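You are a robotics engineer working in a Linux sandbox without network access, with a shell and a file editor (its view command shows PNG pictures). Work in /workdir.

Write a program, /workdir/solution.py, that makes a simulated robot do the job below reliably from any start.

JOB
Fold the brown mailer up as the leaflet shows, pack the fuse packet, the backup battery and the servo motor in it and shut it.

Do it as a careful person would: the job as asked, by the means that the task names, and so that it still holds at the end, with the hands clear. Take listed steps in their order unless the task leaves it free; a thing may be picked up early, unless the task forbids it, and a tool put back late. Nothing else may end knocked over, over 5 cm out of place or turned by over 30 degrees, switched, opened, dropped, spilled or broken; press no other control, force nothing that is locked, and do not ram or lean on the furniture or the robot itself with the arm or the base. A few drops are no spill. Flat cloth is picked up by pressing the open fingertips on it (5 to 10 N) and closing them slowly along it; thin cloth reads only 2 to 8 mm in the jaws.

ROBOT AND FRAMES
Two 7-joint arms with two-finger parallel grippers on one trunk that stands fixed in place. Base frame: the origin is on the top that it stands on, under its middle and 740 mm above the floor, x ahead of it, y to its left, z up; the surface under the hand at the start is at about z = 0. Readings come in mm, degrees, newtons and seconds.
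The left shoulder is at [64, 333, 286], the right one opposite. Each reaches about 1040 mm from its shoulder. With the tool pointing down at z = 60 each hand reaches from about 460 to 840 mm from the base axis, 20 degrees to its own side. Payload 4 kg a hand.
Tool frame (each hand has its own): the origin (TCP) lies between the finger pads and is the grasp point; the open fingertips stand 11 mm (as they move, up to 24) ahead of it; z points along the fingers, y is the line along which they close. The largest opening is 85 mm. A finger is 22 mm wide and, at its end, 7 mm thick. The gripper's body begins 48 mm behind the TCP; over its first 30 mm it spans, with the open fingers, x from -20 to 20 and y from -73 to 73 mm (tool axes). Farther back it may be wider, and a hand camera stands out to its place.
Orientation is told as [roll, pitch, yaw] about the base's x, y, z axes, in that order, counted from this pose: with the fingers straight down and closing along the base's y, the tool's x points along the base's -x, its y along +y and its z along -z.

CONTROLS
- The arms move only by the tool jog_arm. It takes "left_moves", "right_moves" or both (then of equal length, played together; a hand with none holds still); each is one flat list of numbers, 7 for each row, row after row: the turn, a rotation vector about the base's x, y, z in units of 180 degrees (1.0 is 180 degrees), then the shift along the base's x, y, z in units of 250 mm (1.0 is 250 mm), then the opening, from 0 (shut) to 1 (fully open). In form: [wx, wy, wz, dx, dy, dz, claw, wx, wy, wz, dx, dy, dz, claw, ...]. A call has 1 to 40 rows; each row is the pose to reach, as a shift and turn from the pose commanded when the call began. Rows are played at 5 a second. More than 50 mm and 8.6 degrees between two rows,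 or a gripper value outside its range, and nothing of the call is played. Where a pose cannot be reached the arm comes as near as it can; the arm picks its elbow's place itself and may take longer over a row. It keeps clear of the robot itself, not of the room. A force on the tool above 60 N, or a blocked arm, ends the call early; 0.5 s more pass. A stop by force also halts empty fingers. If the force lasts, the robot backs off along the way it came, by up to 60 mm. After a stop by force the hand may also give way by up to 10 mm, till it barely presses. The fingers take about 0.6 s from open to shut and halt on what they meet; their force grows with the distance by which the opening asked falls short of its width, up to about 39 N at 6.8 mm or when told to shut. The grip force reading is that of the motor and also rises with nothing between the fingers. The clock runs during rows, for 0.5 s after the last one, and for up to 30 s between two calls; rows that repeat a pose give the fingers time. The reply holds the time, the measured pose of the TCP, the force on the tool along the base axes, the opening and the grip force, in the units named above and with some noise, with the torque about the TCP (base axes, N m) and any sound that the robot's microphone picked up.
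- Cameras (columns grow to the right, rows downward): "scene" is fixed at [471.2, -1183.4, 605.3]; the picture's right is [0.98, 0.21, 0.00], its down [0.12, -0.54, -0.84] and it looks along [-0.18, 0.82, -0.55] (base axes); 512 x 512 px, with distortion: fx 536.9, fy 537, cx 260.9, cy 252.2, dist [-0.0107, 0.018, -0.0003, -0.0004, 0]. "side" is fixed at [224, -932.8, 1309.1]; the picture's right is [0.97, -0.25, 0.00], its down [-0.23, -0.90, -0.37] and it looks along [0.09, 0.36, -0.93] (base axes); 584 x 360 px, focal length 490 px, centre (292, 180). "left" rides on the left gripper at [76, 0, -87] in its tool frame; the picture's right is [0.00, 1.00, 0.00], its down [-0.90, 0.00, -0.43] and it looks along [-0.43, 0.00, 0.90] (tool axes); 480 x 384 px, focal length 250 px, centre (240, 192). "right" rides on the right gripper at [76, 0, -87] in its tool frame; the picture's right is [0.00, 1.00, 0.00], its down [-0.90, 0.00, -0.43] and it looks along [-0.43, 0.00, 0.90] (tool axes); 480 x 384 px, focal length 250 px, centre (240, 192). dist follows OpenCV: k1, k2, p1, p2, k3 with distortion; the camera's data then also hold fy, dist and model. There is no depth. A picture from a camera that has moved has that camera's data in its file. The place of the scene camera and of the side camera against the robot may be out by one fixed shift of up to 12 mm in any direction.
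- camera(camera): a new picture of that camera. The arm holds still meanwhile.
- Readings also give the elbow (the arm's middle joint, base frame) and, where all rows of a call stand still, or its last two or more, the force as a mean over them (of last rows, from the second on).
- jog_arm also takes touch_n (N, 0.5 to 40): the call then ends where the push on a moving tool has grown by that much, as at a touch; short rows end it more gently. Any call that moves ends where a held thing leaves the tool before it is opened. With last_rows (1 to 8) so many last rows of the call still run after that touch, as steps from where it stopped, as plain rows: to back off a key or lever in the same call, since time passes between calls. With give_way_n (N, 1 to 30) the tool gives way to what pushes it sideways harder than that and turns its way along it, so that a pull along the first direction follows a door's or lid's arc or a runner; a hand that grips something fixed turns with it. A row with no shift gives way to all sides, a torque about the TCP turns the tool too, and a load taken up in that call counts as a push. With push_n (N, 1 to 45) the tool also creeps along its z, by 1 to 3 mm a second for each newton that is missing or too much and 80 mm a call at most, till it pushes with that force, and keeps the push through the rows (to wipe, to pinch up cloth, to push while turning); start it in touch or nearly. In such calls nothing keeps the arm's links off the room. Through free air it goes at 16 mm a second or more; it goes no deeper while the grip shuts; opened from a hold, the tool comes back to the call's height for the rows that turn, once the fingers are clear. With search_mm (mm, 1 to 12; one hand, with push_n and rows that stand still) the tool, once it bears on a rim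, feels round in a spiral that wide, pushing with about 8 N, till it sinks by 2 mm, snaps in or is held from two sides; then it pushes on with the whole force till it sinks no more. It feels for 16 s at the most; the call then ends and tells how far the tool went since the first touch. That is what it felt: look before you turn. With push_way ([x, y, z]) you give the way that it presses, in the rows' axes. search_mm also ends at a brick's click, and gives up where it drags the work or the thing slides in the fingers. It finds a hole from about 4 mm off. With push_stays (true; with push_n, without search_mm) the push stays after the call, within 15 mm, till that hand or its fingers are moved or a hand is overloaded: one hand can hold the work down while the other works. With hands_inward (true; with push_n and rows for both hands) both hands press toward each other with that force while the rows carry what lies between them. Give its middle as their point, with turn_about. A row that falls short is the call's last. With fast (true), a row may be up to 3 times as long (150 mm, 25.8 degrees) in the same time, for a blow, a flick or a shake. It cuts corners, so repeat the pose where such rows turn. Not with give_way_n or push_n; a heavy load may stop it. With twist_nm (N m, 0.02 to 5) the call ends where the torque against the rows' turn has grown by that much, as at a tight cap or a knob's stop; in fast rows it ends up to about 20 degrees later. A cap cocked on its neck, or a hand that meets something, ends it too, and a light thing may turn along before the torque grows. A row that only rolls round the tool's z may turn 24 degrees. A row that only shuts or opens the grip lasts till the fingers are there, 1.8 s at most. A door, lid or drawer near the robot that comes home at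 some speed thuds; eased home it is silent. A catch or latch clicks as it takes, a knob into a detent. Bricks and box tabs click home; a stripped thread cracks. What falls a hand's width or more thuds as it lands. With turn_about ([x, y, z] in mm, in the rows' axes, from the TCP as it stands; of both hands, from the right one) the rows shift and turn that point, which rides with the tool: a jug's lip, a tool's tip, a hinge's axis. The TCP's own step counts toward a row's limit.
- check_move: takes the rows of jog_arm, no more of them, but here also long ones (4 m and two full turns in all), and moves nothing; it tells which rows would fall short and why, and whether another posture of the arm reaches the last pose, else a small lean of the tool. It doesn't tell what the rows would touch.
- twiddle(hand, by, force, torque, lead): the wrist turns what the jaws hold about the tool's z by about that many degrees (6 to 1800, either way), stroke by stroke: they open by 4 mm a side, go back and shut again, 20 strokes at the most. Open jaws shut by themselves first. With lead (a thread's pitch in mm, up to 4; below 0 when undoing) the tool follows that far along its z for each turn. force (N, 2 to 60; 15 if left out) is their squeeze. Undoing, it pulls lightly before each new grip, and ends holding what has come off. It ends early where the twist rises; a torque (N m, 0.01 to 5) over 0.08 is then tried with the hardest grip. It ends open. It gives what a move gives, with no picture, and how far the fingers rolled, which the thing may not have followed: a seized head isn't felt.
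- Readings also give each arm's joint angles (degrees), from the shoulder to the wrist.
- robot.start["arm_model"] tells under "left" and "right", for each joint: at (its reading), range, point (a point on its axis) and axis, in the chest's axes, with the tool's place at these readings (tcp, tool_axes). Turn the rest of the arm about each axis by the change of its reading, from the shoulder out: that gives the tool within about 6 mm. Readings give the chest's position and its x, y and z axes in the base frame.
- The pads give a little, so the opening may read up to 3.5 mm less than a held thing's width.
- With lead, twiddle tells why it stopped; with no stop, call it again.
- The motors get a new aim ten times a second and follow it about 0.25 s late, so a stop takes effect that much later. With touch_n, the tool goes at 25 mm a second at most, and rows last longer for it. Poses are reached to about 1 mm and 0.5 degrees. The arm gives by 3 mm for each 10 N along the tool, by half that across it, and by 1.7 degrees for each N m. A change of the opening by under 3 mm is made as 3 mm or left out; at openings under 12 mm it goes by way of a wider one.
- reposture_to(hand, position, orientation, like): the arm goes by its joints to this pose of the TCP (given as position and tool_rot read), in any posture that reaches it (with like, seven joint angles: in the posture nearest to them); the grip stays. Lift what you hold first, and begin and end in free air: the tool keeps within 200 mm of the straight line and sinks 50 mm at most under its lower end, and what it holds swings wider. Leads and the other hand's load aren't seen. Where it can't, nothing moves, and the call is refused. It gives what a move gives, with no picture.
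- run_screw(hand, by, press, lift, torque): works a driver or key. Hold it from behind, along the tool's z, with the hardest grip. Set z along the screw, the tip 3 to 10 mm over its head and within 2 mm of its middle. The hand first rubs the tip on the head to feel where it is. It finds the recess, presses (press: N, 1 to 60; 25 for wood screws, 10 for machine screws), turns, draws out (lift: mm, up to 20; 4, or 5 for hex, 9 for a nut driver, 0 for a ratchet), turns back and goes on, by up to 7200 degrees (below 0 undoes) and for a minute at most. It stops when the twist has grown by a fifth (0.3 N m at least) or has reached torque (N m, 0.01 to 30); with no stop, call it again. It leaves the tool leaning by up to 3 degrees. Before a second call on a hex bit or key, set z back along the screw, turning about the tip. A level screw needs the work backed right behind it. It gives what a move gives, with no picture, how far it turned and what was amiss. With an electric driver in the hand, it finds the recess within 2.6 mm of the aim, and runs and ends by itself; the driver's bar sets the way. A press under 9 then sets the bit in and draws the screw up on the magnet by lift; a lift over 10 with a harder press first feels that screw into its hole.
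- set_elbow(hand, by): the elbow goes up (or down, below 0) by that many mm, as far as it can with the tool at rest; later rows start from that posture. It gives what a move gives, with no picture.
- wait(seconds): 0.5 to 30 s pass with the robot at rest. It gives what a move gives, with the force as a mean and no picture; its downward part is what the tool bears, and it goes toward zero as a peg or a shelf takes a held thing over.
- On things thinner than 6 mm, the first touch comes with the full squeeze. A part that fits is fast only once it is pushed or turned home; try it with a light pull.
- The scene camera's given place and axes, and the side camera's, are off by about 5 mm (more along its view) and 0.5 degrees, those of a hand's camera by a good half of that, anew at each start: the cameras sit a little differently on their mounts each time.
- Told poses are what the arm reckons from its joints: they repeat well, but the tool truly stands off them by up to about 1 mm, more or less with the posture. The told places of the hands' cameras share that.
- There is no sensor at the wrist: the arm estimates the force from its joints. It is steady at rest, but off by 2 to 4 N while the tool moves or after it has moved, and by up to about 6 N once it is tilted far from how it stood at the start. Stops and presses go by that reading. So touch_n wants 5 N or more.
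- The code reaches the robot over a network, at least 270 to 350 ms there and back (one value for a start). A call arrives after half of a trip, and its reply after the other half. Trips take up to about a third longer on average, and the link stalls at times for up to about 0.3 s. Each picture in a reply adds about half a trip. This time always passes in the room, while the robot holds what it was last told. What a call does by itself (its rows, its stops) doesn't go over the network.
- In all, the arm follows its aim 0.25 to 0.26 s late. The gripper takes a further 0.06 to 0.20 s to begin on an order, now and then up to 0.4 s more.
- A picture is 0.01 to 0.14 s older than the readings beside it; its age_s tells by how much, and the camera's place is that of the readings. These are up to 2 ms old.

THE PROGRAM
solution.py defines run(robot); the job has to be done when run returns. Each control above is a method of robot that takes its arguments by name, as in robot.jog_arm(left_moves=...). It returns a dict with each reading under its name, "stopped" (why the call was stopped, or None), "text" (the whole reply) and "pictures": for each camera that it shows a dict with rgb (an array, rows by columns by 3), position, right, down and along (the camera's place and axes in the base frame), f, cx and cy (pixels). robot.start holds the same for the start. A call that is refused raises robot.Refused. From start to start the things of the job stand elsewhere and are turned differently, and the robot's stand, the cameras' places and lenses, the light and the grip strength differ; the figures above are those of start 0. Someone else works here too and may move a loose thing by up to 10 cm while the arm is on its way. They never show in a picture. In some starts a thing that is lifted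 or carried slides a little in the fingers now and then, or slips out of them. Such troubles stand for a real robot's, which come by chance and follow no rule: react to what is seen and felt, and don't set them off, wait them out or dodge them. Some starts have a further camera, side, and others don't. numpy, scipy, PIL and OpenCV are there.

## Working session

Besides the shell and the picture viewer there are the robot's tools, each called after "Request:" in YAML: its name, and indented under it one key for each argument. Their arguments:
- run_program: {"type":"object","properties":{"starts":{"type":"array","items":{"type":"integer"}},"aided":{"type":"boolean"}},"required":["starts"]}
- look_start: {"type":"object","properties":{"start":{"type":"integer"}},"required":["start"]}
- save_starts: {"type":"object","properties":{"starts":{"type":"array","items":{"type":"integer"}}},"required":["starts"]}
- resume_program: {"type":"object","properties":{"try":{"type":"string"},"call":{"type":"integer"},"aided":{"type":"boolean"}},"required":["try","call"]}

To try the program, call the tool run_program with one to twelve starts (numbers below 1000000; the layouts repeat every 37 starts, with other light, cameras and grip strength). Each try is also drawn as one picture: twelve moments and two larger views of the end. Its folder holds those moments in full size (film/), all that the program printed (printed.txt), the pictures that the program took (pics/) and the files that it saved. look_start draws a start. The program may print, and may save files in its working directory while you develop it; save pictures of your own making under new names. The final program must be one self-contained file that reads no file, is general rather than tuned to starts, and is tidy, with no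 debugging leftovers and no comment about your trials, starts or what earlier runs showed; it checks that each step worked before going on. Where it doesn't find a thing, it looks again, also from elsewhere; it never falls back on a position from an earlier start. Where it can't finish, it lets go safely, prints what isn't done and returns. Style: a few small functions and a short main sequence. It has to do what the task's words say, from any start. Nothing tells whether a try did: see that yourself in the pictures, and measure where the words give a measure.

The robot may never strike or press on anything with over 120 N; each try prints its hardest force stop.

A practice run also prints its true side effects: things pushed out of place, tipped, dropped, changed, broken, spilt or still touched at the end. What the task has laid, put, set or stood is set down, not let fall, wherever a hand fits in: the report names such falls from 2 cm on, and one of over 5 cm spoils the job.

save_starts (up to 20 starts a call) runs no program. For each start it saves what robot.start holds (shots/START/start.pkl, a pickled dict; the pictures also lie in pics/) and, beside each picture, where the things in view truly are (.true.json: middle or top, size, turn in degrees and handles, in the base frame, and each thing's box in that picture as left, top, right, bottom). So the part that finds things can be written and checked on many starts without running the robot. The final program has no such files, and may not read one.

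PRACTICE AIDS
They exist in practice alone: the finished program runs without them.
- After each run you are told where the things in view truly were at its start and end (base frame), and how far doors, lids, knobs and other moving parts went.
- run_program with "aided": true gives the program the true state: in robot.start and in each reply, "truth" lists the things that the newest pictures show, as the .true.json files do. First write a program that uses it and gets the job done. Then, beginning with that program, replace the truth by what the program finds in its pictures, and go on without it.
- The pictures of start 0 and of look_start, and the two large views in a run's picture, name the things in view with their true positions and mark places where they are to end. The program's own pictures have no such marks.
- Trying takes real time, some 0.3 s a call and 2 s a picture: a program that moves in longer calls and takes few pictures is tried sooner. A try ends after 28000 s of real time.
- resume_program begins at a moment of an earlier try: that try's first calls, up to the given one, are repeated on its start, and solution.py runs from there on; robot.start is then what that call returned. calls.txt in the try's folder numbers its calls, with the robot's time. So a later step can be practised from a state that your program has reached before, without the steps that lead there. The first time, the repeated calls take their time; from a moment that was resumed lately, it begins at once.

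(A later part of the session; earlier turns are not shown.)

```bash
cd /workdir; cat sight.py
```

```text
# ---------------------------------------------------------------- the mailer's shape

SIDES = {-1: 'left', 1: 'right'}


def cut_out():
    """Each panel of the flat mailer: the panel it hangs on, the way it points from its crease,
    and its outline, which begins on that crease."""
    def whole(*half):
        return [*half, *[(-u, v) for u, v in half[::-1]]]

    panels = {'base': (None, (0, 1), whole((98, -57.5), (98, 57.5))),
              'front': ('base', (0, -1), whole((95, -57.5), (95, -119.5))),
              'back': ('base', (0, 1), whole((95, 57.5), (95, 120.5))),
              'lid': ('back', (0, 1), whole((87, 120.5), (87, 232))),
              'tuck': ('lid', (0, 1), whole((83, 232), (83, 268), (78, 281), (65, 287)))}
    ear = np.array([(95, 60), (148, 60), (148, 100), (123, 115), (95, 117)])
    for side, name in SIDES.items():
        for part, parent, outline in (
                ('front ear', 'front', ear * [1, -1]), ('back ear', 'back', ear),
                ('wing', 'lid', [(87, 122), (107, 131), (122, 144), (134, 160), (141, 173), (141, 204), (87, 223)]),
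                ('wall', 'base', [(98, -57.5), (161.3, -57.5), (161.3, 57.5), (98, 57.5)]),
                ('rim', name + ' wall', [(161.3, -57.5), (168, -55), (168, 55), (161.3, 57.5)]),
                ('inner wall', name + ' rim', [(168, -55), (229, -52), (229, 52), (168, 55)])):
            panels[f'{name} {part}'] = (parent, (side, 0), np.multiply(outline, [side, 1]))
    return {name: (parent, np.cross([*way, 0], [0, 0, 1]), np.c_[outline, np.full(len(outline), 1.5)])
            for name, (parent, way, outline) in panels.items()}


PANELS = cut_out()


def shape(box, folds):
    """The panels' corners in the base frame, with the creases folded by so many degrees."""
    placed, corners = {None: (np.eye(3), np.zeros(3))}, []
    for name, (parent, axis, outline) in PANELS.items():
        turn, shift = placed[parent]
        fold = cv2.Rodrigues(np.radians(folds.get(name, 0.)) * axis)[0]
        turn, shift = placed[name] = turn @ fold, shift + turn @ (outline[0] - fold @ outline[0])
        corners.append(box.world(outline @ turn.T + shift))
    return corners


def edge_weights():
    """Matrices that give points along the panels' edges, and the edges' ways, from all corners."""
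    count = sum(len(outline) for *_, outline in PANELS.values())
    points, ways, first = [], [], 0
    for *_, outline in PANELS.values():
        for i in range(len(outline)):
            j = (i + 1) % len(outline)
            a, b = np.eye(count)[[first + i, first + j]]
            for t in np.linspace(0, 1, int(np.linalg.norm(outline[j] - outline[i]) // 5) + 2)[1:-1]:
                points.append(a + t * (b - a))
                ways.append(b - a)
        first += len(outline)
    return np.array(points), np.array(ways)


EDGE_POINTS, EDGE_WAYS = edge_weights()


# ---------------------------------------------------------------- seeing

OWN_FINGERS = np.array([(0, 372), (150, 278), (195, 270), (210, 212), (270, 212), (285, 270), (330, 278),
                        (480, 372), (480, 384), (0, 384)])


def ramp(x, low, high):
    return np.clip((x - low) / (high - low), 0, 1)


def sample(image, pixels):
    x, y = np.moveaxis(np.float32(pixels), -1, 0)
    return cv2.remap(np.float32(image), x, y, cv2.INTER_LINEAR)


class View:
    """A hand camera's picture, taken with shut fingers, and what in it has the colour of card."""

    def __init__(self, picture, mount):
        self.picture, self.mount = picture, mount
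        rgb = cv2.GaussianBlur(np.float32(picture['rgb']), (0, 0), .6) + 2
        self.clear = cv2.fillPoly(np.ones(rgb.shape[:2], np.float32), [OWN_FINGERS], 0)
        pixels = rgb[self.clear > 0]
        self.rgb = rgb / np.median(pixels[pixels[:, 2] > np.percentile(pixels[:, 2], 70)], axis=0)
        r, g, b = np.moveaxis(np.log(self.rgb), -1, 0)
        self.card = ramp(r - b, .07, .33) * ramp(g - b, 0, .08) * ramp(r - g, -.03, .04) * ramp(r - 2 * g + b, .25, .1)
        self.votes = (2 * self.card - 1) * self.clear * ramp(self.rgb.max(axis=2), .2, .3)

    def pixels(self, points, mount=None):
        """Where points show. The mount's error is a turn (degrees) and a shift in the camera's axes;
        its last number tells by how many pixels card looks larger than it is."""
        mount, picture = self.mount if mount is None else mount, self.picture
        seen = (points - picture['position']) @ np.c_[picture['right'], picture['down'], picture['along']]
        seen = seen @ cv2.Rodrigues(np.radians(mount[:3]))[0] + mount[3:6]
        return seen[..., :2] / np.maximum(seen[..., 2:], 20) * picture['f'] + [picture['cx'] - .5, picture['cy'] - .5]

    def plan(self, image, xy, half, z=0, step=1.):
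        """The image as seen from straight above, round xy; rows run along y and columns along x."""
        x, y = np.meshgrid(*[middle + np.arange(-half, half + step / 2, step) for middle in xy])
        return sample(image, self.pixels(np.dstack([x, y, np.full_like(x, z)])))

    def covered(self, corners):
        mask = np.zeros(self.card.shape, np.uint8)
        for panel in corners:
            cv2.fillPoly(mask, [np.int32(self.pixels(panel) * 16)], 1, shift=4)
        return mask

    def outline(self, corners, reach):
        """For the edge points on the mailer's outline: their numbers, outward normals, the card's edge
        nearest to them along those, and how plain that edge is."""
        points, ways = (weights @ np.vstack(corners) for weights in (EDGE_POINTS, EDGE_WAYS))
        at = self.pixels(points)
        normals = (self.pixels(points + .01 * ways) - at) @ spin(90)
        normals /= np.linalg.norm(normals, axis=1)[:, None] + 1e-9
        inside = sample(self.covered(corners), at[:, None] + [[-2.5], [2.5]] * normals[:, None]) @ [1, -1]
        normals *= np.sign(inside)[:, None]
        offsets = np.arange(-reach - 2, reach + 2.1, .5)
        rays = at[:, None] + offsets[:, None] * normals[:, None]
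        card = sample(self.card, rays)
        drops = card[:, :-8] - card[:, 8:]
        best = np.argmax(drops - .01 * abs(offsets[4:-4]), axis=1)
        near = np.take_along_axis(card, best[:, None] + np.arange(9), axis=1)
        plain = near[:, 0] - near[:, -1]
        edge = offsets[best] + np.clip((near - near[:, -1:]).sum(axis=1) / np.maximum(plain, .1) - .5, 0, 8) / 2
        keep = np.flatnonzero((abs(inside) > .9) & (sample(abs(self.votes) + 4 * self.card * (1 - self.card)
                                                           * self.clear, rays)[:, len(offsets) // 2 + 4:].min(axis=1) > .3))
        return keep, normals[keep], (at + edge[:, None] * normals)[keep], plain[keep]


def search(view, box, folds, turns):
    """The place near box, turned by one of turns, where the mailer's silhouette covers most card."""
    votes, best = view.plan(view.votes, box.xy, 520, step=4), (-np.inf, box)
    for turn in turns:
        frame = Frame(*box.xy, box.yaw + turn)
        silhouette = np.zeros((171, 171), np.float32)
        eye = view.picture['position']
        for panel in shape(frame, folds):
            shadow = eye[:2] + (panel[:, :2] - eye[:2]) / np.maximum(1 - panel[:, 2:] / eye[2], .4)
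            cv2.fillPoly(silhouette, [np.int32((shadow - box.xy + 340) * 4)], 1, shift=4)
        _, score, _, at = cv2.minMaxLoc(cv2.matchTemplate(votes, silhouette, cv2.TM_CCORR))
        best = max(best, (score, Frame(*(box.xy + np.multiply(at, 4) - 180), frame.yaw)), key=lambda x: x[0])
    return best[1]


def scan(view, box, folds, crease):
    """The fold of a crease, near what is expected or short of it, at which the silhouette covers most card."""
    def score(change):
        return (view.votes * view.covered(shape(box, {**folds, crease: expected + change}))).sum() - 3 * abs(change)

    expected = folds.get(crease, 0)
    return expected + max(range(-min(105, int(expected) + 21), 36, 3), key=score)


def fit(views, box, folds, creases=(), mount=False):
    """Lays the mailer's outline on the card's edges in the views. Gives its place, its folds with the named
    creases measured, and the share of the outline that matches. With mount, the camera's seat is measured too."""
    def unpack(x):
        return Frame(*x[:3]), {**folds, **dict(zip(creases, x[10:]))}

    def misfit(x):
        points = EDGE_POINTS @ np.vstack(shape(*unpack(x)))
        return np.concatenate([((view.pixels(points[numbers], x[3:10]) - edges) * normals).sum(axis=1) + x[9]
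                               for view, (numbers, normals, edges, _) in zip(views, found)])

    x = start = np.r_[box.xy, box.yaw, views[0].mount, [folds.get(name, 0.) for name in creases]]
    leeway = np.r_[30, 30, 10, np.array([.1, .1, .1, 1, 1, 1, .2]) * (1 if mount else 1e-3), np.full(len(creases), 10)]
    for reach in (10, 6, 4, 3):
        found = [view.outline(shape(*unpack(x)), reach) for view in views]
        plain = np.concatenate([edges[3] for edges in found]) > .45
        for _ in range(4):
            errors = misfit(x)
            slopes = np.column_stack([(misfit(x + .01 * e) - errors) * 100 for e in np.eye(len(x))])
            weighted = slopes.T * plain / (1 + (errors * 4 / reach) ** 2)
            x = x - np.linalg.solve(weighted @ slopes + np.diag(leeway ** -2.),
                                    weighted @ errors + (x - start) / leeway ** 2)
        if mount:
            views[0].mount[:] = x[3:10]
    return *unpack(x), np.sum(plain & (abs(misfit(x)) < 1.5)) / max(len(plain), 100)


# What the top of each thing looks like round the spot where it is gripped, as patches: colour, weight,
# size and middle. The servo is gripped beside its shaft.
LOOKS = {'fuse packet': [('red', 2, (62, 13), (0, 11.5)), ('red', -1, (74, 25), (0, 11.5)),
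                         ('dark', 1.6, (29, 9), (0, -12)), ('dark', -.8, (58, 9), (0, -12)),
                         ('card', -.5, (58, 20), (0, -7))],
         'backup battery': [('green', 1.5, (52, 33), (0, 0)), ('green', -2, (41, 19), (0, 0)),
                            ('green', -.5, (64, 45), (0, 0))],
         'servo motor': [('blue', 2, (31, 23), (-9, -5)), ('blue', -1, (45, 37), (-9, -5)),
                         ('black', .6, (36, 9), (-9, 12.5)), ('black', -.6, (36, 9), (-9, -22.5))]}
CORNERS = np.array([(-.5, -.5), (.5, -.5), (.5, .5), (-.5, .5)])


def find_thing(view, name, xy, half=130, top=17):
    """How well a thing's top shows within half of xy, from 0 to 1, and where, with u along its length."""
    step = half / 130
    r, g, b = np.moveaxis(np.log(view.rgb), -1, 0)
    colours = {'red': ramp(r - 2 * g + b, .06, .22) * ramp(r - b, 0, .1), 'green': ramp(g - np.maximum(r, b), .05, .25),
               'blue': ramp(b - r, .25, .6) * ramp(b - g, .1, .25), 'dark': ramp(g, -.1, -.7),
               'black': ramp(b, -.6, -1), 'card': view.card}
    seen = view.clear * ramp(view.rgb.max(axis=2), .08, .14)
    plans = {colour: view.plan(colours[colour] * seen, xy, half, top, step) for colour, *_ in LOOKS[name]}
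    size, best = int(42 / step), (0, None)
    for yaw in range(0, 360, 3):
        grid = Frame(0, 0, yaw).local(np.mgrid[-size:size + 1, -size:size + 1].T * step)
        patterns = dict.fromkeys(plans, 0)
        for colour, weight, extent, middle in LOOKS[name]:
            inside = ramp(abs(grid - middle) - np.divide(extent, 2), step / 2, -step / 2).prod(axis=2)
            patterns[colour] = patterns[colour] + weight * np.float32(inside)
        match = sum(cv2.matchTemplate(plans[colour], patterns[colour], cv2.TM_CCORR) for colour in plans)
        _, score, _, at = cv2.minMaxLoc(match / sum(p[p > 0].sum() for p in patterns.values()))
        if score > best[0]:
            best = score, Frame(*(xy + (np.add(at, size)) * step - half), yaw)
    return best
```

```bash
cd /workdir; sed -n 1,380p steps.py
```

```text
# ---------------------------------------------------------------- finding the work

BENCH = Frame(0, 0, -45)                # u runs along the bench's front edge, v toward the leaflet
RESTS = {'left': BENCH.pose((170, 90, 280), (-10, 0), RIGHTWARD), 'right': BENCH.pose((620, -90, 300), camera=RIGHTWARD)}
LOOKOUTS = [BENCH.pose((620, -90, 330), (0, -15), BACK), BENCH.pose((600, -70, 170), camera=RIGHTWARD),
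            BENCH.pose((560, -30, 330), (0, 15), FRONT)]
READY_JOINTS = {'left': [76, 8, 0, 100, 6, 64, -33], 'right': [-43, 5, 0, 95, -15, 80, 90]}
# Where the mailer is put so that both hands can reach what is to be folded next.
FOR_BACK, FOR_SIDES, FOR_LID = Frame(272, -456, -70), Frame(385, -335, -55), Frame(412, -298, -50)
STRIP = 800                             # the bench's u of the strip that the folding leaves free


class Mailer(Frame):
    """Where the mailer lies, and how far its creases are folded."""

    def __init__(self, place):
        super().__init__(*place.xy, place.yaw)
        self.folds = {}

    def put(self, place):
        self.xy, self.yaw = place.xy, place.yaw

    def nudge(self, u, v):
        self.xy = self.world([u, v])

    def off(self, place):
        """About how far its ends are from where they would be at place."""
        return np.linalg.norm(place.xy - self.xy) + 2 * abs(wrap(place.yaw - self.yaw))


def get_ready(arms):
    arms.travel({'left': [RESTS['left']], 'right': [LOOKOUTS[0]]})
    for hand, joints in READY_JOINTS.items():
        arms.repose(hand, joints)


def survey(arms):
    """Finds the flat mailer, and measures by it how the right camera sits on its mount."""
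    for attempt in range(3):
        arms.mounts['right'][:] = 0
        views = [arms.view('right', raised(pose, 25 * attempt)) for pose in LOOKOUTS]
        guess = search(views[-1], Frame(*BENCH.world([480, -70]), 0), {}, range(0, 360, 5))
        place, _, share = fit(views, guess, {}, mount=True)
        note(arms, 'survey', place, share=share, mount=arms.mounts['right'])  # dev
        if share > .7:
            return Mailer(place), views
    raise Unfinished('the flat mailer was not found')


def measure(view, box, creases, held):
    """The best fit of the mailer to a view: where it is expected, near there or, unless it is held, anywhere."""
    best = None, None, 0
    for turns in (range(-6, 7, 3), None, range(-45, 46, 3))[:2 if held else 3]:
        place, folds = search(view, box, box.folds, turns) if turns else box, dict(box.folds)
        for crease in creases:
            folds[crease] = scan(view, place, folds, crease)
        best = max(best, fit([view], place, folds, creases), key=lambda found: found[2])
        if best[2] > .65:
            break
    return best


def inspect(arms, box, viewpoint, creases=(), hand='right', held=False):
    """Measures the named creases and, unless a hand holds it, the mailer's place, seen from viewpoint(box)."""
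    for attempt in range(4):
        view = arms.view(hand, raised(viewpoint(box), 50 * (attempt % 2)))
        place, folds, share = measure(view, box, creases, held)
        note(arms, 'inspect', place, view=view, guess=box, creases=creases, share=share, **{c: folds[c] for c in creases if folds})  # dev
        if share < .5:
            continue
        moved, box.folds = box.off(place), folds
        if not held:
            box.put(place)
        if held or moved < 30:
            return view
    raise Unfinished('the mailer does not look as it should')


def room_lean(box, u, v):
    """A lean along the mailer that keeps the right wrist off its own base."""
    base = box.local(BASES['right'])
    return np.interp(np.hypot(u - base[0], v - base[1]), [200, 290], [20, 0]) * np.sign(u - base[0])


def over_base(box):
    return box.pose((80, -10, 160), (room_lean(box, 80, -10), 0), RIGHTWARD)


def beside_lid(box):
    return box.pose((140, -30, 160), camera=RIGHTWARD)


def beside_wall(box, side):
    return box.pose((side * 180, 10, 150), (side * 15, 0), FRONT + side * 65)


def across_lid(box):
    return box.pose((130, 0, 215), (38, 0), RIGHTWARD)


def into_box(box):
    return box.pose((0, -15, 130), (0, -12))


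# ---------------------------------------------------------------- holding and moving the mailer

def pinch(arms, hand, grip):
    """Shuts the jaws on a standing wall."""
    arms.go(hand, grip)
    note(arms, 'pinch', gap=arms.gap(hand))  # dev
    if not 1.5 < arms.gap(hand) < 5:
        raise Unfinished('the jaws missed the wall')


def slide(arms, box, goal):
    """Moves the mailer over the bench by its front wall."""
    def grip(frame, z, claw):
        return frame.pose((65, -57.5, z), (room_lean(frame, 65, -57.5), 0), RIGHTWARD, claw)

    turn = wrap(goal.yaw - box.yaw)
    drawn = BENCH.world([BENCH.local(goal.xy)[0], BENCH.local(box.xy)[1]])      # first away from what lies beside it
    way = [Frame(*drawn + (goal.xy - drawn) * min(1, share * max(1, abs(turn) / 60)), box.yaw + turn * share)
           for share in np.linspace(0, 1, int(abs(turn) // 6) + 2)]
    arms.fly('right', grip(box, 95, .6), grip(box, 38, .6))
    pinch(arms, 'right', grip(box, 38, 0))
    arms.go('right', *[grip(frame, 38, 0) for frame in way], step=25)
    arms.go('right', grip(goal, 38, .4))
    arms.fly('right', grip(goal, 100, .4))
    box.put(goal)


def bring(arms, box, goal, viewpoint, creases):
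    """Makes sure that the mailer lies at goal, and measures how it lies there."""
    for _ in range(3):
        inspect(arms, box, viewpoint, creases)
        if box.off(goal) < 18:
            return
        slide(arms, box, goal)
    raise Unfinished('the mailer could not be moved')


@contextmanager
def front_held(arms, box, side, u):
    """The hand of that side holds the mailer by its front wall meanwhile."""
    hand = SIDES[side]

    def grip(z, claw):
        return box.pose((side * (u + (z - 38) * .4), -57.5, z), (side * 22, 0), RIGHTWARD, claw)

    arms.fly(hand, grip(130, .5), grip(38, .5))
    pinch(arms, hand, grip(38, 0))
    box.folds['front'] = 90
    yield
    arms.fly(hand, grip(38, .5), grip(38, .5), grip(130, .5), box.pose((side * 190, -40, 140), (side * 20, 0), RIGHTWARD))


# ---------------------------------------------------------------- the three things

# Each thing's length and width, the opening that takes it, and its u in the box.
THINGS = {'fuse packet': (62, 36, 50, -52), 'backup battery': (52, 33, 47, 52), 'servo motor': (54, 35, 52, 0)}


def locate(arms, name, views=()):
    """Where a thing lies: by the views, else by new ones from the lookouts."""
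    for pose in (None, *LOOKOUTS[::-1], raised(LOOKOUTS[1], 160)):
        if pose is not None:
            views = [arms.view('right', at_least(arms.aim['right'], 300), at_least(pose, 300), pose)]
        score, place = max((find_thing(view, name, BENCH.world([640, -30]), 300) for view in views),
                           key=lambda found: found[0], default=(0, None))
        note(arms, 'locate', place, name=name, score=score)  # dev
        if score > .5:
            return place
    raise Unfinished(f'the {name} was not found')


def thing_grip(place, z, gap):
    """The jaws across a thing's width, with the camera turned away from the leaflet."""
    heading = BENCH.yaw - 50 + wrap(place.yaw - BENCH.yaw + 50, 180)
    return Frame(*place.xy, heading + 90).pose((0, 0, z), (0, -12), FRONT, gap / 85)


def sight(arms, name, place):
    """Brings the right hand over a thing, and follows it if it has been moved."""
    for _ in range(5):
        view = arms.view('right', thing_grip(place, 120, 0))
        score, seen = find_thing(view, name, place.xy)
        note(arms, 'sight', seen, view=view, name=name, score=score)  # dev
        if score > .45 and np.linalg.norm(seen.xy - place.xy) < 30:
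            return seen
        place = seen if score > .45 else locate(arms, name)
    raise Unfinished(f'the {name} was not found')


def holds(arms, name):
    return abs(arms.gap('right') - THINGS[name][1]) < 7.5


def pick_up(arms, name, place):
    """Takes a thing in the right hand's jaws, and tells where it lay."""
    _, width, opening, _ = THINGS[name]
    for _ in range(4):
        place = sight(arms, name, place)
        arms.fly('right', thing_grip(place, 80, opening), thing_grip(place, 32, opening))
        if not arms.go('right', thing_grip(place, 6.5, opening), step=5, touch_n=8):
            arms.go('right', thing_grip(place, 6.5, width - 10), rest=2)
            note(arms, 'gripped', name=name, gap=arms.gap('right'))  # dev
            if holds(arms, name):
                return place
            arms.go('right', thing_grip(place, 6.5, opening), rest=1)
        arms.fly('right', thing_grip(place, 60, opening))
    raise Unfinished(f'the {name} could not be picked up')


def set_down(arms, name, way, descent):
    """Carries the held thing along way and lowers it along descent until it bears. If it meets something
    too soon it is taken back to where it lay. Tells whether it was set down where it should."""
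    def carry(poses, **options):
        if holds(arms, name):
            arms.go('right', *[with_claw(pose, (width - 10) / 85) for pose in poses], loaded=True, **options)

    width, origin = THINGS[name][1], arms.aim['right']
    carry(way)
    carry(descent, step=5, touch_n=6)
    note(arms, 'set', name=name, gap=arms.gap('right'), z=arms.aim['right'][2])  # dev
    arrived = holds(arms, name) and arms.aim['right'][2] < 30
    if not arrived:
        carry([at_least(arms.aim['right'], way[-1][2]), *way[::-1], raised(origin, 20)])
        carry([raised(origin, -6)], step=5, touch_n=6)
    free = with_claw(raised(arms.aim['right'], .5), (arms.gap('right') + 8) / 85)
    arms.go('right', free, rest=2)
    arms.fly('right', *[with_claw(pose, free[6]) for pose in descent[-2::-1] if arrived], at_least(free, 100), step=25)
    return arrived


def in_the_way(name, place):
    corners = BENCH.local(place.world(CORNERS * THINGS[name][:2]))
    return corners[:, 0].min() < STRIP - 32


def free_spot(name, places):
    """The place on the free strip that is nearest to a thing and clear of the others."""
    spots = [BENCH.world([STRIP, v]) for v in range(-205, 151, 5)]
    others = [place.xy for other, place in places.items() if other != name]
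    spots = [xy for xy in spots if np.linalg.norm(others - xy, axis=1).min() >= 85]
    return Frame(*min(spots, key=lambda xy: np.linalg.norm(xy - places[name].xy)), BENCH.yaw - 90)


def make_room(arms, views):
    """Sets the things that lie where the mailer needs room aside, and tells where all of them lie."""
    for _ in range(6):
        places = {name: locate(arms, name, views) for name in THINGS}
        strays = [name for name in THINGS if in_the_way(name, places[name])]
        if not strays:
            return places
        for name in strays:
            places[name] = place = pick_up(arms, name, places[name])
            places[name] = spot = free_spot(name, places)
            if not set_down(arms, name, [thing_grip(place, 32, 0), thing_grip(spot, 32, 0)], [thing_grip(spot, 0, 0)]):
                break
        views = [arms.view('right', LOOKOUTS[2])]
    raise Unfinished('the things could not be set aside')


def pack(arms, box, name, places):
    u = THINGS[name][3]

    def inside(z, share):
        pose = box.pose((u * share, min(0, 10 - z / 4), z), (0, -12))
        return swung(pose, pose[:3], box.way(0, 1), -16 * u / 52)

    def packed():
        score, seen = find_thing(inspect(arms, box, into_box), name, box.xy, top=20)
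        note(arms, 'packed', seen, name=name, score=score)  # dev
        return score > .4 and np.all(abs(box.local(seen.xy)) < [76, 44])

    if packed():
        return True
    places[name] = place = pick_up(arms, name, places[name])
    lift = 32 if box.local(place.xy)[0] > 220 else 90
    way = [thing_grip(place, lift, 0), box.pose((160, -20, 90), (0, -12)), inside(90, .6), inside(75, .7)]
    set_down(arms, name, way, [inside(60, .8), inside(24, 1), inside(3, 1)])
    return packed()


# ---------------------------------------------------------------- front and back wall

def drag_clear(arms, box):
    """Drags the flat mailer along until its front ear can rise without meeting the right arm's base."""
    for _ in range(6):
        inspect(arms, box, over_base, ['front'] if box.folds else [])
        u, v = box.local(BASES['right'])
        beside = max(-119.5 - v, v + 10, 0)
        short = np.sqrt(max(70 ** 2 - beside ** 2, 0)) + 148 - abs(u)
        if beside > 70 or short < 6:
            return
        start, way = box.pose((60, 0, 12), (room_lean(box, 60, 0), 0), RIGHTWARD), -np.sign(u) * (short + 3)
        arms.fly('right', start)
        arms.touch('right')
        arms.go('right', arms.aim['right'], shifted(arms.aim['right'], box.way(1.5 * way, 0)),
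                step=6, rest=2, push_n=12, push_way=[0, 0, -1])
        box.nudge(way, 0)
        note(arms, 'dragged', box, short=short)  # dev
        arms.fly('right', raised(arms.aim['right'], 40))
    raise Unfinished('the mailer could not be drawn clear of the arm')


def raise_front(arms, box):
    """The left hand holds the base down. The right one lifts the wall by friction on its edge,
    gets under it and folds it well past upright, for the card springs back."""
    drag_clear(arms, box)
    left, right, inward = unit(box.local(BASES['left'])), box.local(BASES['right']), box.way(0, 1)
    u = max((-70, -35, 35, 70), key=lambda u: 3 * min(np.hypot(u - right[0], 126 + right[1]), 290) - u * left[0])
    hold = box.pose((u + 45 * left[0], 35, 16), 35 * left, np.degrees(np.arctan2(left[1], left[0])) - 90)

    def at(out, z, lean=0):
        return box.pose((u, -57.5 - out, z), (room_lean(box, u, -126), -lean), FRONT, spot=(-11, 0))

    def arc(fold):
        return at(*polar(48, fold) + [1.5, 2], np.interp(fold, [60, 90], [0, 15]))

    arms.fly('right', at(69, 200), at(69, 60))
    arms.travel({'right': [at(69, 60), at(69, 9)], 'left': [shifted(hold, 60 * unit(hold[3:5]), 200), hold]})
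    arms.pin('left', brace=-7 * inward)
    table = arms.level('right')
    if box.folds.get('front', 0) < 45:
        push = dict(push_n=17, push_way=[*inward, 0])
        arms.go('right', at(58, table), step=3, rest=5, **push)
        note(arms, 'edge', box, hand='right')  # dev
        lift = [polar(62, fold) for fold in range(3, 61, 3)]
        arms.go('right', *[shifted(arms.aim['right'], inward * (62 - out), z) for out, z in lift], **push)
        note(arms, 'lifted', box, hand='right')  # dev
    else:
        arms.go('right', at(45, 30), at(25, 45), step=12)
    arms.go('right', *map(arc, (*range(80, 141, 10), 143)), step=12)
    arms.wait(10)
    note(arms, 'over', box)  # dev
    arms.fly('right', arc(115), arc(90), at(25, 55, 15), at(25, 95, 5), step=20)
    arms.unpin('left', raised(hold, 70), FOR_BACK.pose((-280, 60, 150), (-30, 0), RIGHTWARD))
    box.folds['front'] = 84
    inspect(arms, box, over_base, ['front'])
    return box.folds['front'] > 68


def raise_back(arms, box):
    """The left hand holds the left wall down. The right one lifts the far edge of the tuck, swings
    back wall and lid up as one, and then folds the back wall's crease well past upright."""
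    def pad(out, z, lean):
        return box.pose((-40, 57.5 + out, z), (0, lean), RIGHTWARD, .6, (0, -25.5))

    def tip(out, z, lean):
        return box.pose((-20, 57.5 + out, z), (0, lean), RIGHTWARD, 0, (0, 6))

    def edge(fold):
        radius, lean = np.interp(fold, [0, 10, 25], [225, 224, 219]), np.interp(fold, [22, 40], [8, 20])
        return pad(*polar(radius, fold) + [0, table], lean)

    def under(fold):
        lean, (out, z) = np.interp(fold, [60, 110], [25, 0]), polar(np.interp(fold, [15, 60], [224, 232]), fold)
        return pad(*[out, z] - polar(min(26, (z - table - 3) / np.cos(np.radians(lean))), 90 - lean), lean)

    def arc(fold):
        return tip(*polar(46, fold) + [1.5, 2], np.interp(fold, [110, 160], [30, 5]))

    standing = box.folds.get('back', 0) > 30
    bring(arms, box, FOR_BACK, beside_lid if standing else over_base, ['front'])
    hold, near = box.pose((-140, -15, 20), (-35, 0), RIGHTWARD), box.pose((-250, 0, 70), (-35, 0), RIGHTWARD)
    arms.fly('left', near, raised(hold, 20), hold)
    arms.pin('left', brace=box.way(0, 3))
    if standing:
        arms.fly('right', raised(beside_lid(box), 120), tip(100, 280, 0))
    else:
        arms.fly('right', pad(200, 120, 8), pad(238, 30, 8), pad(238, 9, 8))
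        table = arms.level('right')
        arms.go('right', pad(227, table, 8), step=3, rest=5, push_n=8, push_way=[*box.way(0, -1), 0])
        note(arms, 'edge', box, hand='right')  # dev
        box.nudge(0, np.clip(box.local(arms.aim['right'][:2])[1] - 287, -4, 4))
        arms.go('right', *map(edge, (*np.arange(1, 11, 1.5), *range(13, 35, 3))), rest=2)
        note(arms, 'c46', box, hand='right')  # dev
```

```bash
cd /workdir; sed -n 381,760p steps.py; cat dev.py
```

```text
        arms.fly('right', pad(205, 115, 14), pad(228, 85, 14), pad(236, 50, 20), pad(234, table + 3, 25), step=20)
        note(arms, 'rested', box, hand='right')  # dev
        arms.go('right', *map(under, (*range(2, 21, 3), *range(25, 46, 5), *range(51, 76, 6), *range(82, 111, 7))))
        note(arms, 'p110', box, hand='right')  # dev
        arms.go('right', under(100), under(90), pad(0, 260, 10))
    arms.go('right', tip(150, 240, 25), tip(195, 170, 35), tip(175, 90, 40))
    arms.go('right', tip(120, 55, 40), tip(50, 46, 40), step=25)
    arms.go('right', tip(1.5, 46, 38), step=20, turn=6)
    arms.go('right', *map(arc, (100, 110, 120, 130, 140, 150, 158, 164)), step=12)
    arms.wait(12)
    note(arms, 'over', box)  # dev
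    arms.go('right', arc(135), arc(115), arc(95), tip(20, 55, 35), tip(90, 90, 30), step=20)
    arms.unpin('left', raised(hold, 20), near)
    arms.fly('right', tip(100, 180, 20), tip(100, 280, 0), raised(beside_lid(box), 120))
    box.folds.update({'back': 85, 'lid': 13, 'left back ear': -12, 'right back ear': -12})
    inspect(arms, box, beside_lid, ['back', 'lid'])
    return box.folds['back'] > 76


# ---------------------------------------------------------------- ears and side walls

LID_HINGE, LID_LENGTH = np.array([0, 59.7, 64.5]), 111.6


def lid_tilt(box):
    return box.folds['back'] + box.folds['lid'] - 90


def on_lid(box, pose):
    """A pose that is meant for an upright lid, for the lid as it leans."""
    return swung(pose, box.world(LID_HINGE), box.way(1, 0), lid_tilt(box))


def from_side(box, side, place, gap):
    """The jaws across the upright lid, reaching in from one side; the place is told from the lid's hinge."""
    lean = np.interp(place[0], [120, 170], [45, 28])
    return box.pose(LID_HINGE + np.multiply(place, [side, 1, 1]), (side * lean, 0), RIGHTWARD, gap / 85)


def lean_lid(arms, box):
    """Pinches the lid from the side and bends it back, so that its wings are out of the side walls' way."""
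    def grip(tilt, gap=0, u=65):
        return swung(from_side(box, 1, (u, behind, 70), gap), box.world(LID_HINGE + [0, behind, 0]), box.way(1, 0), tilt)

    bring(arms, box, FOR_SIDES, beside_lid, ['back', 'lid'])
    tilt, behind = lid_tilt(box), polar(63, min(box.folds['back'], 86))[0]
    with front_held(arms, box, -1, 70):
        arms.fly('right', grip(tilt, 50, 170), grip(tilt, 50, 120), grip(tilt, 50))
        pinch(arms, 'right', grip(tilt))
        arms.go('right', *map(grip, np.linspace(tilt, -22, 8)), rest=20)
        note(arms, 'bent', box, hand='right')  # dev
        arms.fly('right', grip(-14), grip(-7), grip(-7, 34), grip(-7, 34, 120), grip(-7, 34, 170), step=25)
    box.folds['lid'] = 0
    inspect(arms, box, beside_lid, ['back', 'lid'])
    return lid_tilt(box) < 1


def fold_ears(arms, box, side):
    """Folds both ears of one side in, well past square."""
    hand = SIDES[side]
    ears = [hand + ' front ear', hand + ' back ear']

    def at(u, v, z, out=35, inward=0):
        return box.pose((side * u, wall * v, z), (side * out, -wall * inward))

    def arc(fold):
        c, s = polar(1, fold)
        off, radius = 1.5 + 11 * abs(c) + 6 * abs(s), np.interp(fold, [30, 90], [43, 38])
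        return at(95 + radius * c + off * s, 59 - radius * s + off * c, np.interp(fold, [110, 145], [15, 10]),
                  np.interp(fold, [45, 90], [45, 38]) if wall > 0 else 35, np.interp(fold, [80, 150], [0, 20]))

    bring(arms, box, FOR_SIDES, beside_lid, ['back', 'lid'])
    with front_held(arms, box, -side, 70):
        for wall in (-1, 1):
            arms.fly(hand, *([at(175, 0, 30, 37), at(175, 95, 25, 37), at(140, 90, 15, 45)] if wall > 0
                             else [at(140, 90, 100), at(138, 90, 15)]))
            arms.go(hand, *map(arc, (*range(0, 91, 15), *range(100, 155, 10), 155)), step=20, rest=10)
            note(arms, 'ear', box, hand=hand)  # dev
            arms.fly(hand, arc(135), arc(110), arc(85), at(150, 10, 30, 38), step=20)
        box.folds.update(dict.fromkeys(ears, 82))
        inspect(arms, box, lambda box: beside_wall(box, side), ['back', *ears], hand, held=True)
    return min(box.folds[ear] for ear in ears) > 55


class SideWall:
    """The poses and strokes with which a hand rolls a side wall over the ears and into its slots.
    Places are told by how far out from the wall's foot they are, and how high."""

    def __init__(self, arms, box, side):
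        self.arms, self.box, self.side, self.hand = arms, box, side, SIDES[side]

    def jaws(self, out, z, lean=0, gap=0, spot=0):
        side = self.side
        return self.box.pose((side * (98 + out), -18, z), (side * lean, 0), FRONT, gap / 85, (0, side * spot))

    def pad(self, out, z, lean=5, gap=51):
        return self.jaws(out, z, lean, gap, -gap / 2)

    def astride(self, z, gap):
        """Astride the wall, and leaning so far that the palm meets its rim before the fingertips meet the floor."""
        return self.box.pose((self.side * (100 - max(gap, 10) / 2), 34, z), (0, -42), FRONT, gap / 85)

    def go(self, *path, **options):
        self.arms.go(self.hand, *path, **options)

    def curl(self):
        """Lifts the inner wall by its edge and curls it up on its own crease."""
        arms, pad = self.arms, self.pad
        push = dict(push_n=9, push_way=[*self.box.way(-self.side, 0), 0])
        arms.fly(self.hand, pad(140, 130), pad(140, 9))
        table = arms.level(self.hand)
        self.go(pad(128, table), step=3, rest=5, **push)
        self.go(raised(arms.aim[self.hand], 24), step=3, **push)
        self.go(*[pad(*polar(63, fold) + [66, table - np.interp(fold, [25, 90], [0, 10])])
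                  for fold in range(35, 96, 10)], step=20)
        note(arms, 'curl', self.box, hand=self.hand)  # dev

    def swing(self):
        """Pinches the inner wall, swings the outer one up by it, and lets it go where it stays."""
        def grip(fold, gap=0, along=30):
            lean = np.interp(fold, [38, 82], [0, 14])
            return self.jaws(*polar(69, fold) + polar(along, 90 + lean) + [0, 2], -lean, gap)

        self.go(grip(0, 22), step=15)
        pinch(self.arms, self.hand, grip(0))
        self.go(*map(grip, (*range(10, 81, 10), 84)), rest=8)
        note(self.arms, 'swing', self.box, hand=self.hand)  # dev
        self.go(*map(grip, (72, 60, 50, 40)), grip(40, 24), grip(40, 24))
        self.arms.fly(self.hand, grip(40, 24, 90), step=25)
        note(self.arms, 'rest', self.box, hand=self.hand)  # dev

    def gather(self):
        """One finger pushes the wall upright while the other turns the inner wall down over the ears.
        Tells whether all three layers are then between the jaws."""
        pad = self.pad
        self.arms.fly(self.hand, pad(140, 130, 20, 46), pad(140, 60, 42, 46), pad(115, 24, 42, 46), step=25)
        self.go(*[pad(out, z, 42, 46) for out, z in ((92, 25), (62, 39), (38, 49), (20, 52), (4, 52))], step=12)
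        note(self.arms, 'up', self.box, hand=self.hand)  # dev
        self.go(pad(3, 46, 0, 49), pad(3, 31, 0, 39), pad(2, 19, 0, 26), step=8, turn=5)
        note(self.arms, 'down', self.box, hand=self.hand)  # dev
        self.go(self.jaws(-3, 12), step=8, rest=3)
        note(self.arms, 'shut', self.box, hand=self.hand)  # dev
        return 7 < self.arms.gap(self.hand) < 14

    def latch(self):
        """Presses the rim down with the palm, and tells whether the tabs clicked into their slots."""
        arms, astride, clicks = self.arms, self.astride, self.arms.clicks
        self.go(self.pad(2, 12, 0, 15), self.pad(2, 12, 0, 15), astride(27, 15), step=12)
        self.go(astride(27, 8))
        note(arms, 'astride', self.box, hand=self.hand)  # dev
        self.go(shifted(astride(5, 8), self.box.way(0, -10)), step=4, rest=12, push_n=38, push_way=[0, 0, -1])
        note(arms, 'latched', self.box, hand=self.hand, clicks=arms.clicks - clicks)  # dev
        arms.aim[self.hand] = raised(arms.aim[self.hand], -23)      # the arm's give
        return arms.clicks > clicks

    def leave(self):
        self.go(with_claw(self.arms.aim[self.hand], .55), rest=2)
        self.arms.fly(self.hand, self.jaws(-3, 45, 0, 47), step=15)
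        self.arms.fly(self.hand, self.jaws(0, 120, 0, 47), self.jaws(90, 150, 20, 47), step=25)


def roll_wall(arms, box, side):
    """Raises a side wall and locks its inner wall in the slots."""
    wall, hand = SideWall(arms, box, side), SIDES[side]
    creases = outer, _, inner = [f'{hand} {part}' for part in ('wall', 'rim', 'inner wall')]
    bring(arms, box, FOR_SIDES if side > 0 else FOR_LID, beside_lid, ['lid', outer, inner])
    with front_held(arms, box, -side, 65):
        inspect(arms, box, lambda box: beside_wall(box, side), [outer, inner], hand, held=True)
        if box.folds[outer] < 25:
            if box.folds[inner] < 25:
                wall.curl()
            else:
                arms.fly(hand, wall.jaws(90, 130, 0, 70), wall.jaws(90, 32, 0, 70))
            box.folds[inner] = 46
            wall.swing()
        box.folds.update(zip(creases, (45, 25, 65)))
        locked = wall.gather() and wall.latch()
        wall.leave()
    if locked:
        box.folds.update(dict.fromkeys([*creases, hand + ' front ear', hand + ' back ear', 'back'], 90))
    return locked


# ---------------------------------------------------------------- the lid

def fold_wing(arms, box, side):
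    """One finger backs the lid while the other folds the wing nearly flat on it."""
    hand = SIDES[side]
    wing = hand + ' wing'

    def jaws(u, front, back):
        return on_lid(box, from_side(box, side, (u, -(front + back) / 2, 48), front - back))

    bring(arms, box, FOR_LID, beside_lid, ['lid'])
    with front_held(arms, box, -side, 45):
        arms.fly(hand, jaws(170, 40, -5), jaws(170, -28, -73), jaws(133, -28, -73))
        arms.go(hand, jaws(132, -5, -50), jaws(129, 15, -30), jaws(116, 32, -18), jaws(94, 38, -12), step=15)
        arms.go(hand, jaws(76, 33, -7), jaws(63, 19, -3), step=10)
        arms.go(hand, jaws(58, 8, -1.5), step=5, rest=15)
        note(arms, 'wing', box, hand=hand)  # dev
        arms.fly(hand, jaws(63, 20, -8), jaws(78, 36, -10), jaws(125, 36, -10), jaws(170, 40, -5), step=25)
        arms.fly(hand, *straighten(box, side))
        box.folds[wing] = 96
        inspect(arms, box, lambda box: box.pose((side * 85, -20, 200), (side * 15, 0)), [wing], hand, held=True)
        arms.fly(hand, box.pose((side * 180, -30, 170), (side * 15, 0), RIGHTWARD))
    return box.folds[wing] > 70


def straighten(box, side):
    """A way up that bends the wrist back in the plane of its arm."""
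    return [box.pose((side * 170, 20, 170), (side * 42, -side * 14), RIGHTWARD),
            box.pose((side * 170, 0, 200), (side * 14, -side * 4), RIGHTWARD)]


def fold_tuck(arms, box):
    """The left hand pinches the tuck from the side and rolls it forward."""
    crease = LID_HINGE + [0, 0, LID_LENGTH]

    def grip(fold, claw=0., u=60):
        pose = box.pose(crease + [-u, 0, 36], (-90, 0), RIGHTWARD, claw)
        return on_lid(box, swung(pose, box.world(crease), box.way(1, 0), fold))

    bring(arms, box, FOR_LID, beside_lid, ['lid'])
    with front_held(arms, box, 1, 45):
        arms.fly('left', box.pose((-130, 30, 215), (-43, 12), RIGHTWARD, .7), grip(0, .7, 105), grip(0, .7))
        pinch(arms, 'left', grip(0))
        arms.go('left', *map(grip, range(8, 129, 8)), rest=5)
        note(arms, 'tuck', box, hand='left')  # dev
        arms.go('left', *map(grip, range(120, 70, -8)))
        arms.fly('left', grip(72, .3), grip(72, .3, 105), grip(60, .3, 150), *straighten(box, -1))
    box.folds['tuck'] = 68
    inspect(arms, box, lambda box: raised(beside_lid(box), 60), ['lid', 'tuck'])
    return box.folds['tuck'] > 50


def shut_lid(arms, box):
    """The left hand holds the box down by its rim. The right one takes lid and tuck between its open
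    fingers, so that the tuck enters behind the front wall, and then presses the lid home."""
    def point(along, under, tilt):
        c, s = polar(1, tilt)
        return LID_HINGE + [25, -along * s - under * c, along * c - under * s]

    def hook(tilt, behind=0):
        back = point(np.interp(tilt, [20, 55], [90, 62]), -1.5 - behind, tilt)
        _, v, z = back - point(99.9, 33, tilt)
        gap = np.hypot(v, z)
        return box.pose(back, (0, -np.degrees(np.arctan2(z, v))), RIGHTWARD, gap / 85, (0, -gap / 2))

    def press(along, tilt, lean=0, gap=50):
        return box.pose(point(along, -1.5, tilt), (0, -lean), RIGHTWARD, gap / 85, (0, -gap / 2))

    bring(arms, box, FOR_LID, beside_lid if lid_tilt(box) < 45 else across_lid, ['lid'])
    aside, tilt = box.pose((-170, 0, 130), (-22, 0), -155), round(lid_tilt(box))
    arms.fly('left', aside, box.pose((-104, 15, 74), (-22, 0), -155))
    arms.pin('left', 20)
    box.folds.update({'back': 90, 'lid': 90, 'tuck': 90})
    if tilt < 55:
        arms.fly('right', raised(beside_lid(box), 80), raised(hook(tilt, 15), 75), step=30)
        arms.go('right', hook(tilt, 15), hook(tilt + 4), step=15)
        note(arms, 'hooked', box, hand='right')  # dev
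        arms.go('right', *map(hook, (*range(tilt + 9, 56, 5), 58, 61, 64, 67)))
        note(arms, 't67', box, hand='right')  # dev
        arms.go('right', press(70, 69, 8, 70), press(82, 74, 0, 60), press(90, 79), step=6)
    else:
        arms.fly('right', raised(press(90, 50), 60), press(90, 50))
    arms.go('right', press(95, 85), press(95, 91), press(95, 95), step=3.5, rest=10)
    note(arms, 'pressed', box, hand='right')  # dev
    arms.fly('right', press(95, 85), press(95, 50), step=8)
    arms.unpin('left', aside, RESTS['left'])
    inspect(arms, box, across_lid, ['lid'])
    return lid_tilt(box) > 86


# ---------------------------------------------------------------- the job

def clear_hands(arms):
    """Lets go, draws both hands back along their fingers, and takes them up and away."""
    def let_go(hand):
        pose = with_claw(raised(arms.measured(hand), 3), min(1, (arms.gap(hand) + 15) / 85))
        arms.go(hand, pose, rest=2)
        way = -tool_of(pose)[1][:, 2] * np.interp(pose[2], [150, 250], [90, 0])
        arms.fly(hand, shifted(pose, way[:2], way[2]), step=25)

    def withdraw(hand):
        arms.fly(hand, at_least(arms.aim[hand], 260), step=25)
        arms.fly(hand, RESTS[hand])

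    for action in (let_go, withdraw, withdraw):
        for hand in ('right', 'left'):
            with suppress(Unfinished, arms.robot.Refused):
                action(hand)


def insist(what, step, arms, *arguments):
    """Does a step until its own check passes."""
    reason = 'it would not stay'
    for _ in range(3):
        try:
            if step(arms, *arguments):
                return
        except (Unfinished, arms.robot.Refused) as trouble:
            reason = trouble
            note(arms, 'TROUBLE', what=what, why=str(trouble))  # dev
            clear_hands(arms)
        note(arms, 'AGAIN', what=what)  # dev
    raise Unfinished(f'{what}, and what follows ({reason})')


def do_job(arms):
    get_ready(arms)
    box, views = survey(arms)
    places = make_room(arms, views)
    insist('raising the front wall', raise_front, arms, box)
    insist('raising the back wall', raise_back, arms, box)
    insist('leaning the lid back', lean_lid, arms, box)
    for side in (-1, 1):
        insist(f'folding the {SIDES[side]} ears', fold_ears, arms, box, side)
    for side in (1, -1):
        insist(f'locking the {SIDES[side]} wall', roll_wall, arms, box, side)
    for name in THINGS:
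        insist(f'packing the {name}', pack, arms, box, name, places)
    insist('folding the right wing', fold_wing, arms, box, 1)
    insist('folding the tuck', fold_tuck, arms, box)
    insist('folding the left wing', fold_wing, arms, box, -1)
    insist('shutting the lid', shut_lid, arms, box)


def run(robot):
    robot = Logged(robot)  # dev
    arms = Arms(robot)
    try:
        do_job(arms)
    except (Unfinished, robot.Refused) as trouble:
        print('Not done:', trouble)
    clear_hands(arms)
    finish(arms)  # dev


import pickle, os
np.set_printoptions(precision=1, suppress=True, linewidth=200)
LOG = []; TRUTH = {}; SHORTS = []
def log(*a):
    LOG.append(' '.join(map(str, a)))
    if os.environ.get('FAKE'): return
    open('log.txt', 'a').write(LOG[-1] + '\n')
SHORT = lambda n: ''.join(w[0] for w in n.split()).upper() if n.count(' ') > 1 else n.split()[0]
class Logged:
    def __init__(s, r): s.r = r; s.start = r.start; s.Refused = r.Refused; s.n = 0; s.truth = r.start.get('truth'); s.clock = r.start['clock']
    def __getattr__(s, name):
        f = getattr(s.r, name)
        def call(**k):
            rep = f(**k); s.n += 1; s.truth = rep.get('truth'); s.clock = rep.get('clock', s.clock)
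            extra = [l for l in rep['text'].split('\n') if l and not l.startswith(('clock', 'left_', 'right_', 'chest', 'left joints', 'right joints', 'stops so far'))]
            if extra and name != 'camera' and not ('touch_n' in k and 'changed by as much' in rep['text'] and len(extra) == 1): log('   #%d %s' % (s.n, name), [e[:170] for e in extra])
            return rep
        return call
def note(arms, tag, place=None, hand=None, view=None, guess=None, creases=None, **values):
    T = {x['name']: x for x in (arms.robot.truth or [])}; s = '#%d t%.0f %s' % (arms.robot.n, arms.robot.clock, tag)
    t = T.get(values.get('name', 'brown mailer'))
    if t and place is not None: s += ' err%s' % np.r_[place.local(t['centre'][:2]), wrap(t['yaw'] - place.yaw, 180)].round(1) + (' tilt %s' % t['tilt'] if t.get('tilt') else '')
    elif place is not None: s += ' at%s' % np.r_[place.xy, place.yaw].round(1)
    s += ' ' + ' '.join('%s=%s' % (k, v if isinstance(v, str) else np.round(v, 2)) for k, v in values.items())
    if 'name' not in values: s += ' | ' + ' '.join('%s=%.0f' % (SHORT(n[13:]), x['now']) for n, x in sorted(T.items()) if n.startswith('brown mailer ') and abs(x.get('now', 0)) > 1.5)
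    if hand:
        F = np.array(arms.reply[hand + '_ft_force'], float); F[:2] = F[:2] @ spin(place.yaw)
        s += ' | %s %s F%s gap %s J3 %.0f' % (hand[0], place.local(arms.measured(hand)[:3]).round(0).astype(int), F.round(0).astype(int), arms.gap(hand), arms.reply[hand + '_joint angles'][2])
        o = 'left' if hand == 'right' else 'right'
        if tag in ('edge', 'curl', 'upright', 'press', 'latched'): s += ' o%s' % place.local(arms.measured(o)[:3]).round(0).astype(int)
    log(s)
    if view is not None and not os.environ.get('FAKE'):
        pickle.dump(dict(pic=view.picture, mount=view.mount.copy(), truth=arms.robot.truth, tag=tag, creases=creases, values=values, place=place and (*place.xy, place.yaw),
                         guess=guess and (*guess.xy, guess.yaw), folds=guess and dict(guess.folds)), open('v%03d.pkl' % arms.robot.n, 'wb'))
def finish(arms): log('end')

def resumed(arms, folds, shift=(0, 0), mount=None):
    t = [x for x in arms.robot.start['truth'] if x['name'] == 'brown mailer'][0]
    box = Mailer(Frame(*t['centre'][:2], t['yaw'])); box.nudge(*shift); box.folds = dict(folds)
    if mount is not None: arms.mounts['right'][:] = mount
    return box
EARS = {'front': 90, 'back': 82, 'lid': 10, 'left front ear': 82, 'left back ear': 80, 'right front ear': 82, 'right back ear': 80}
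```

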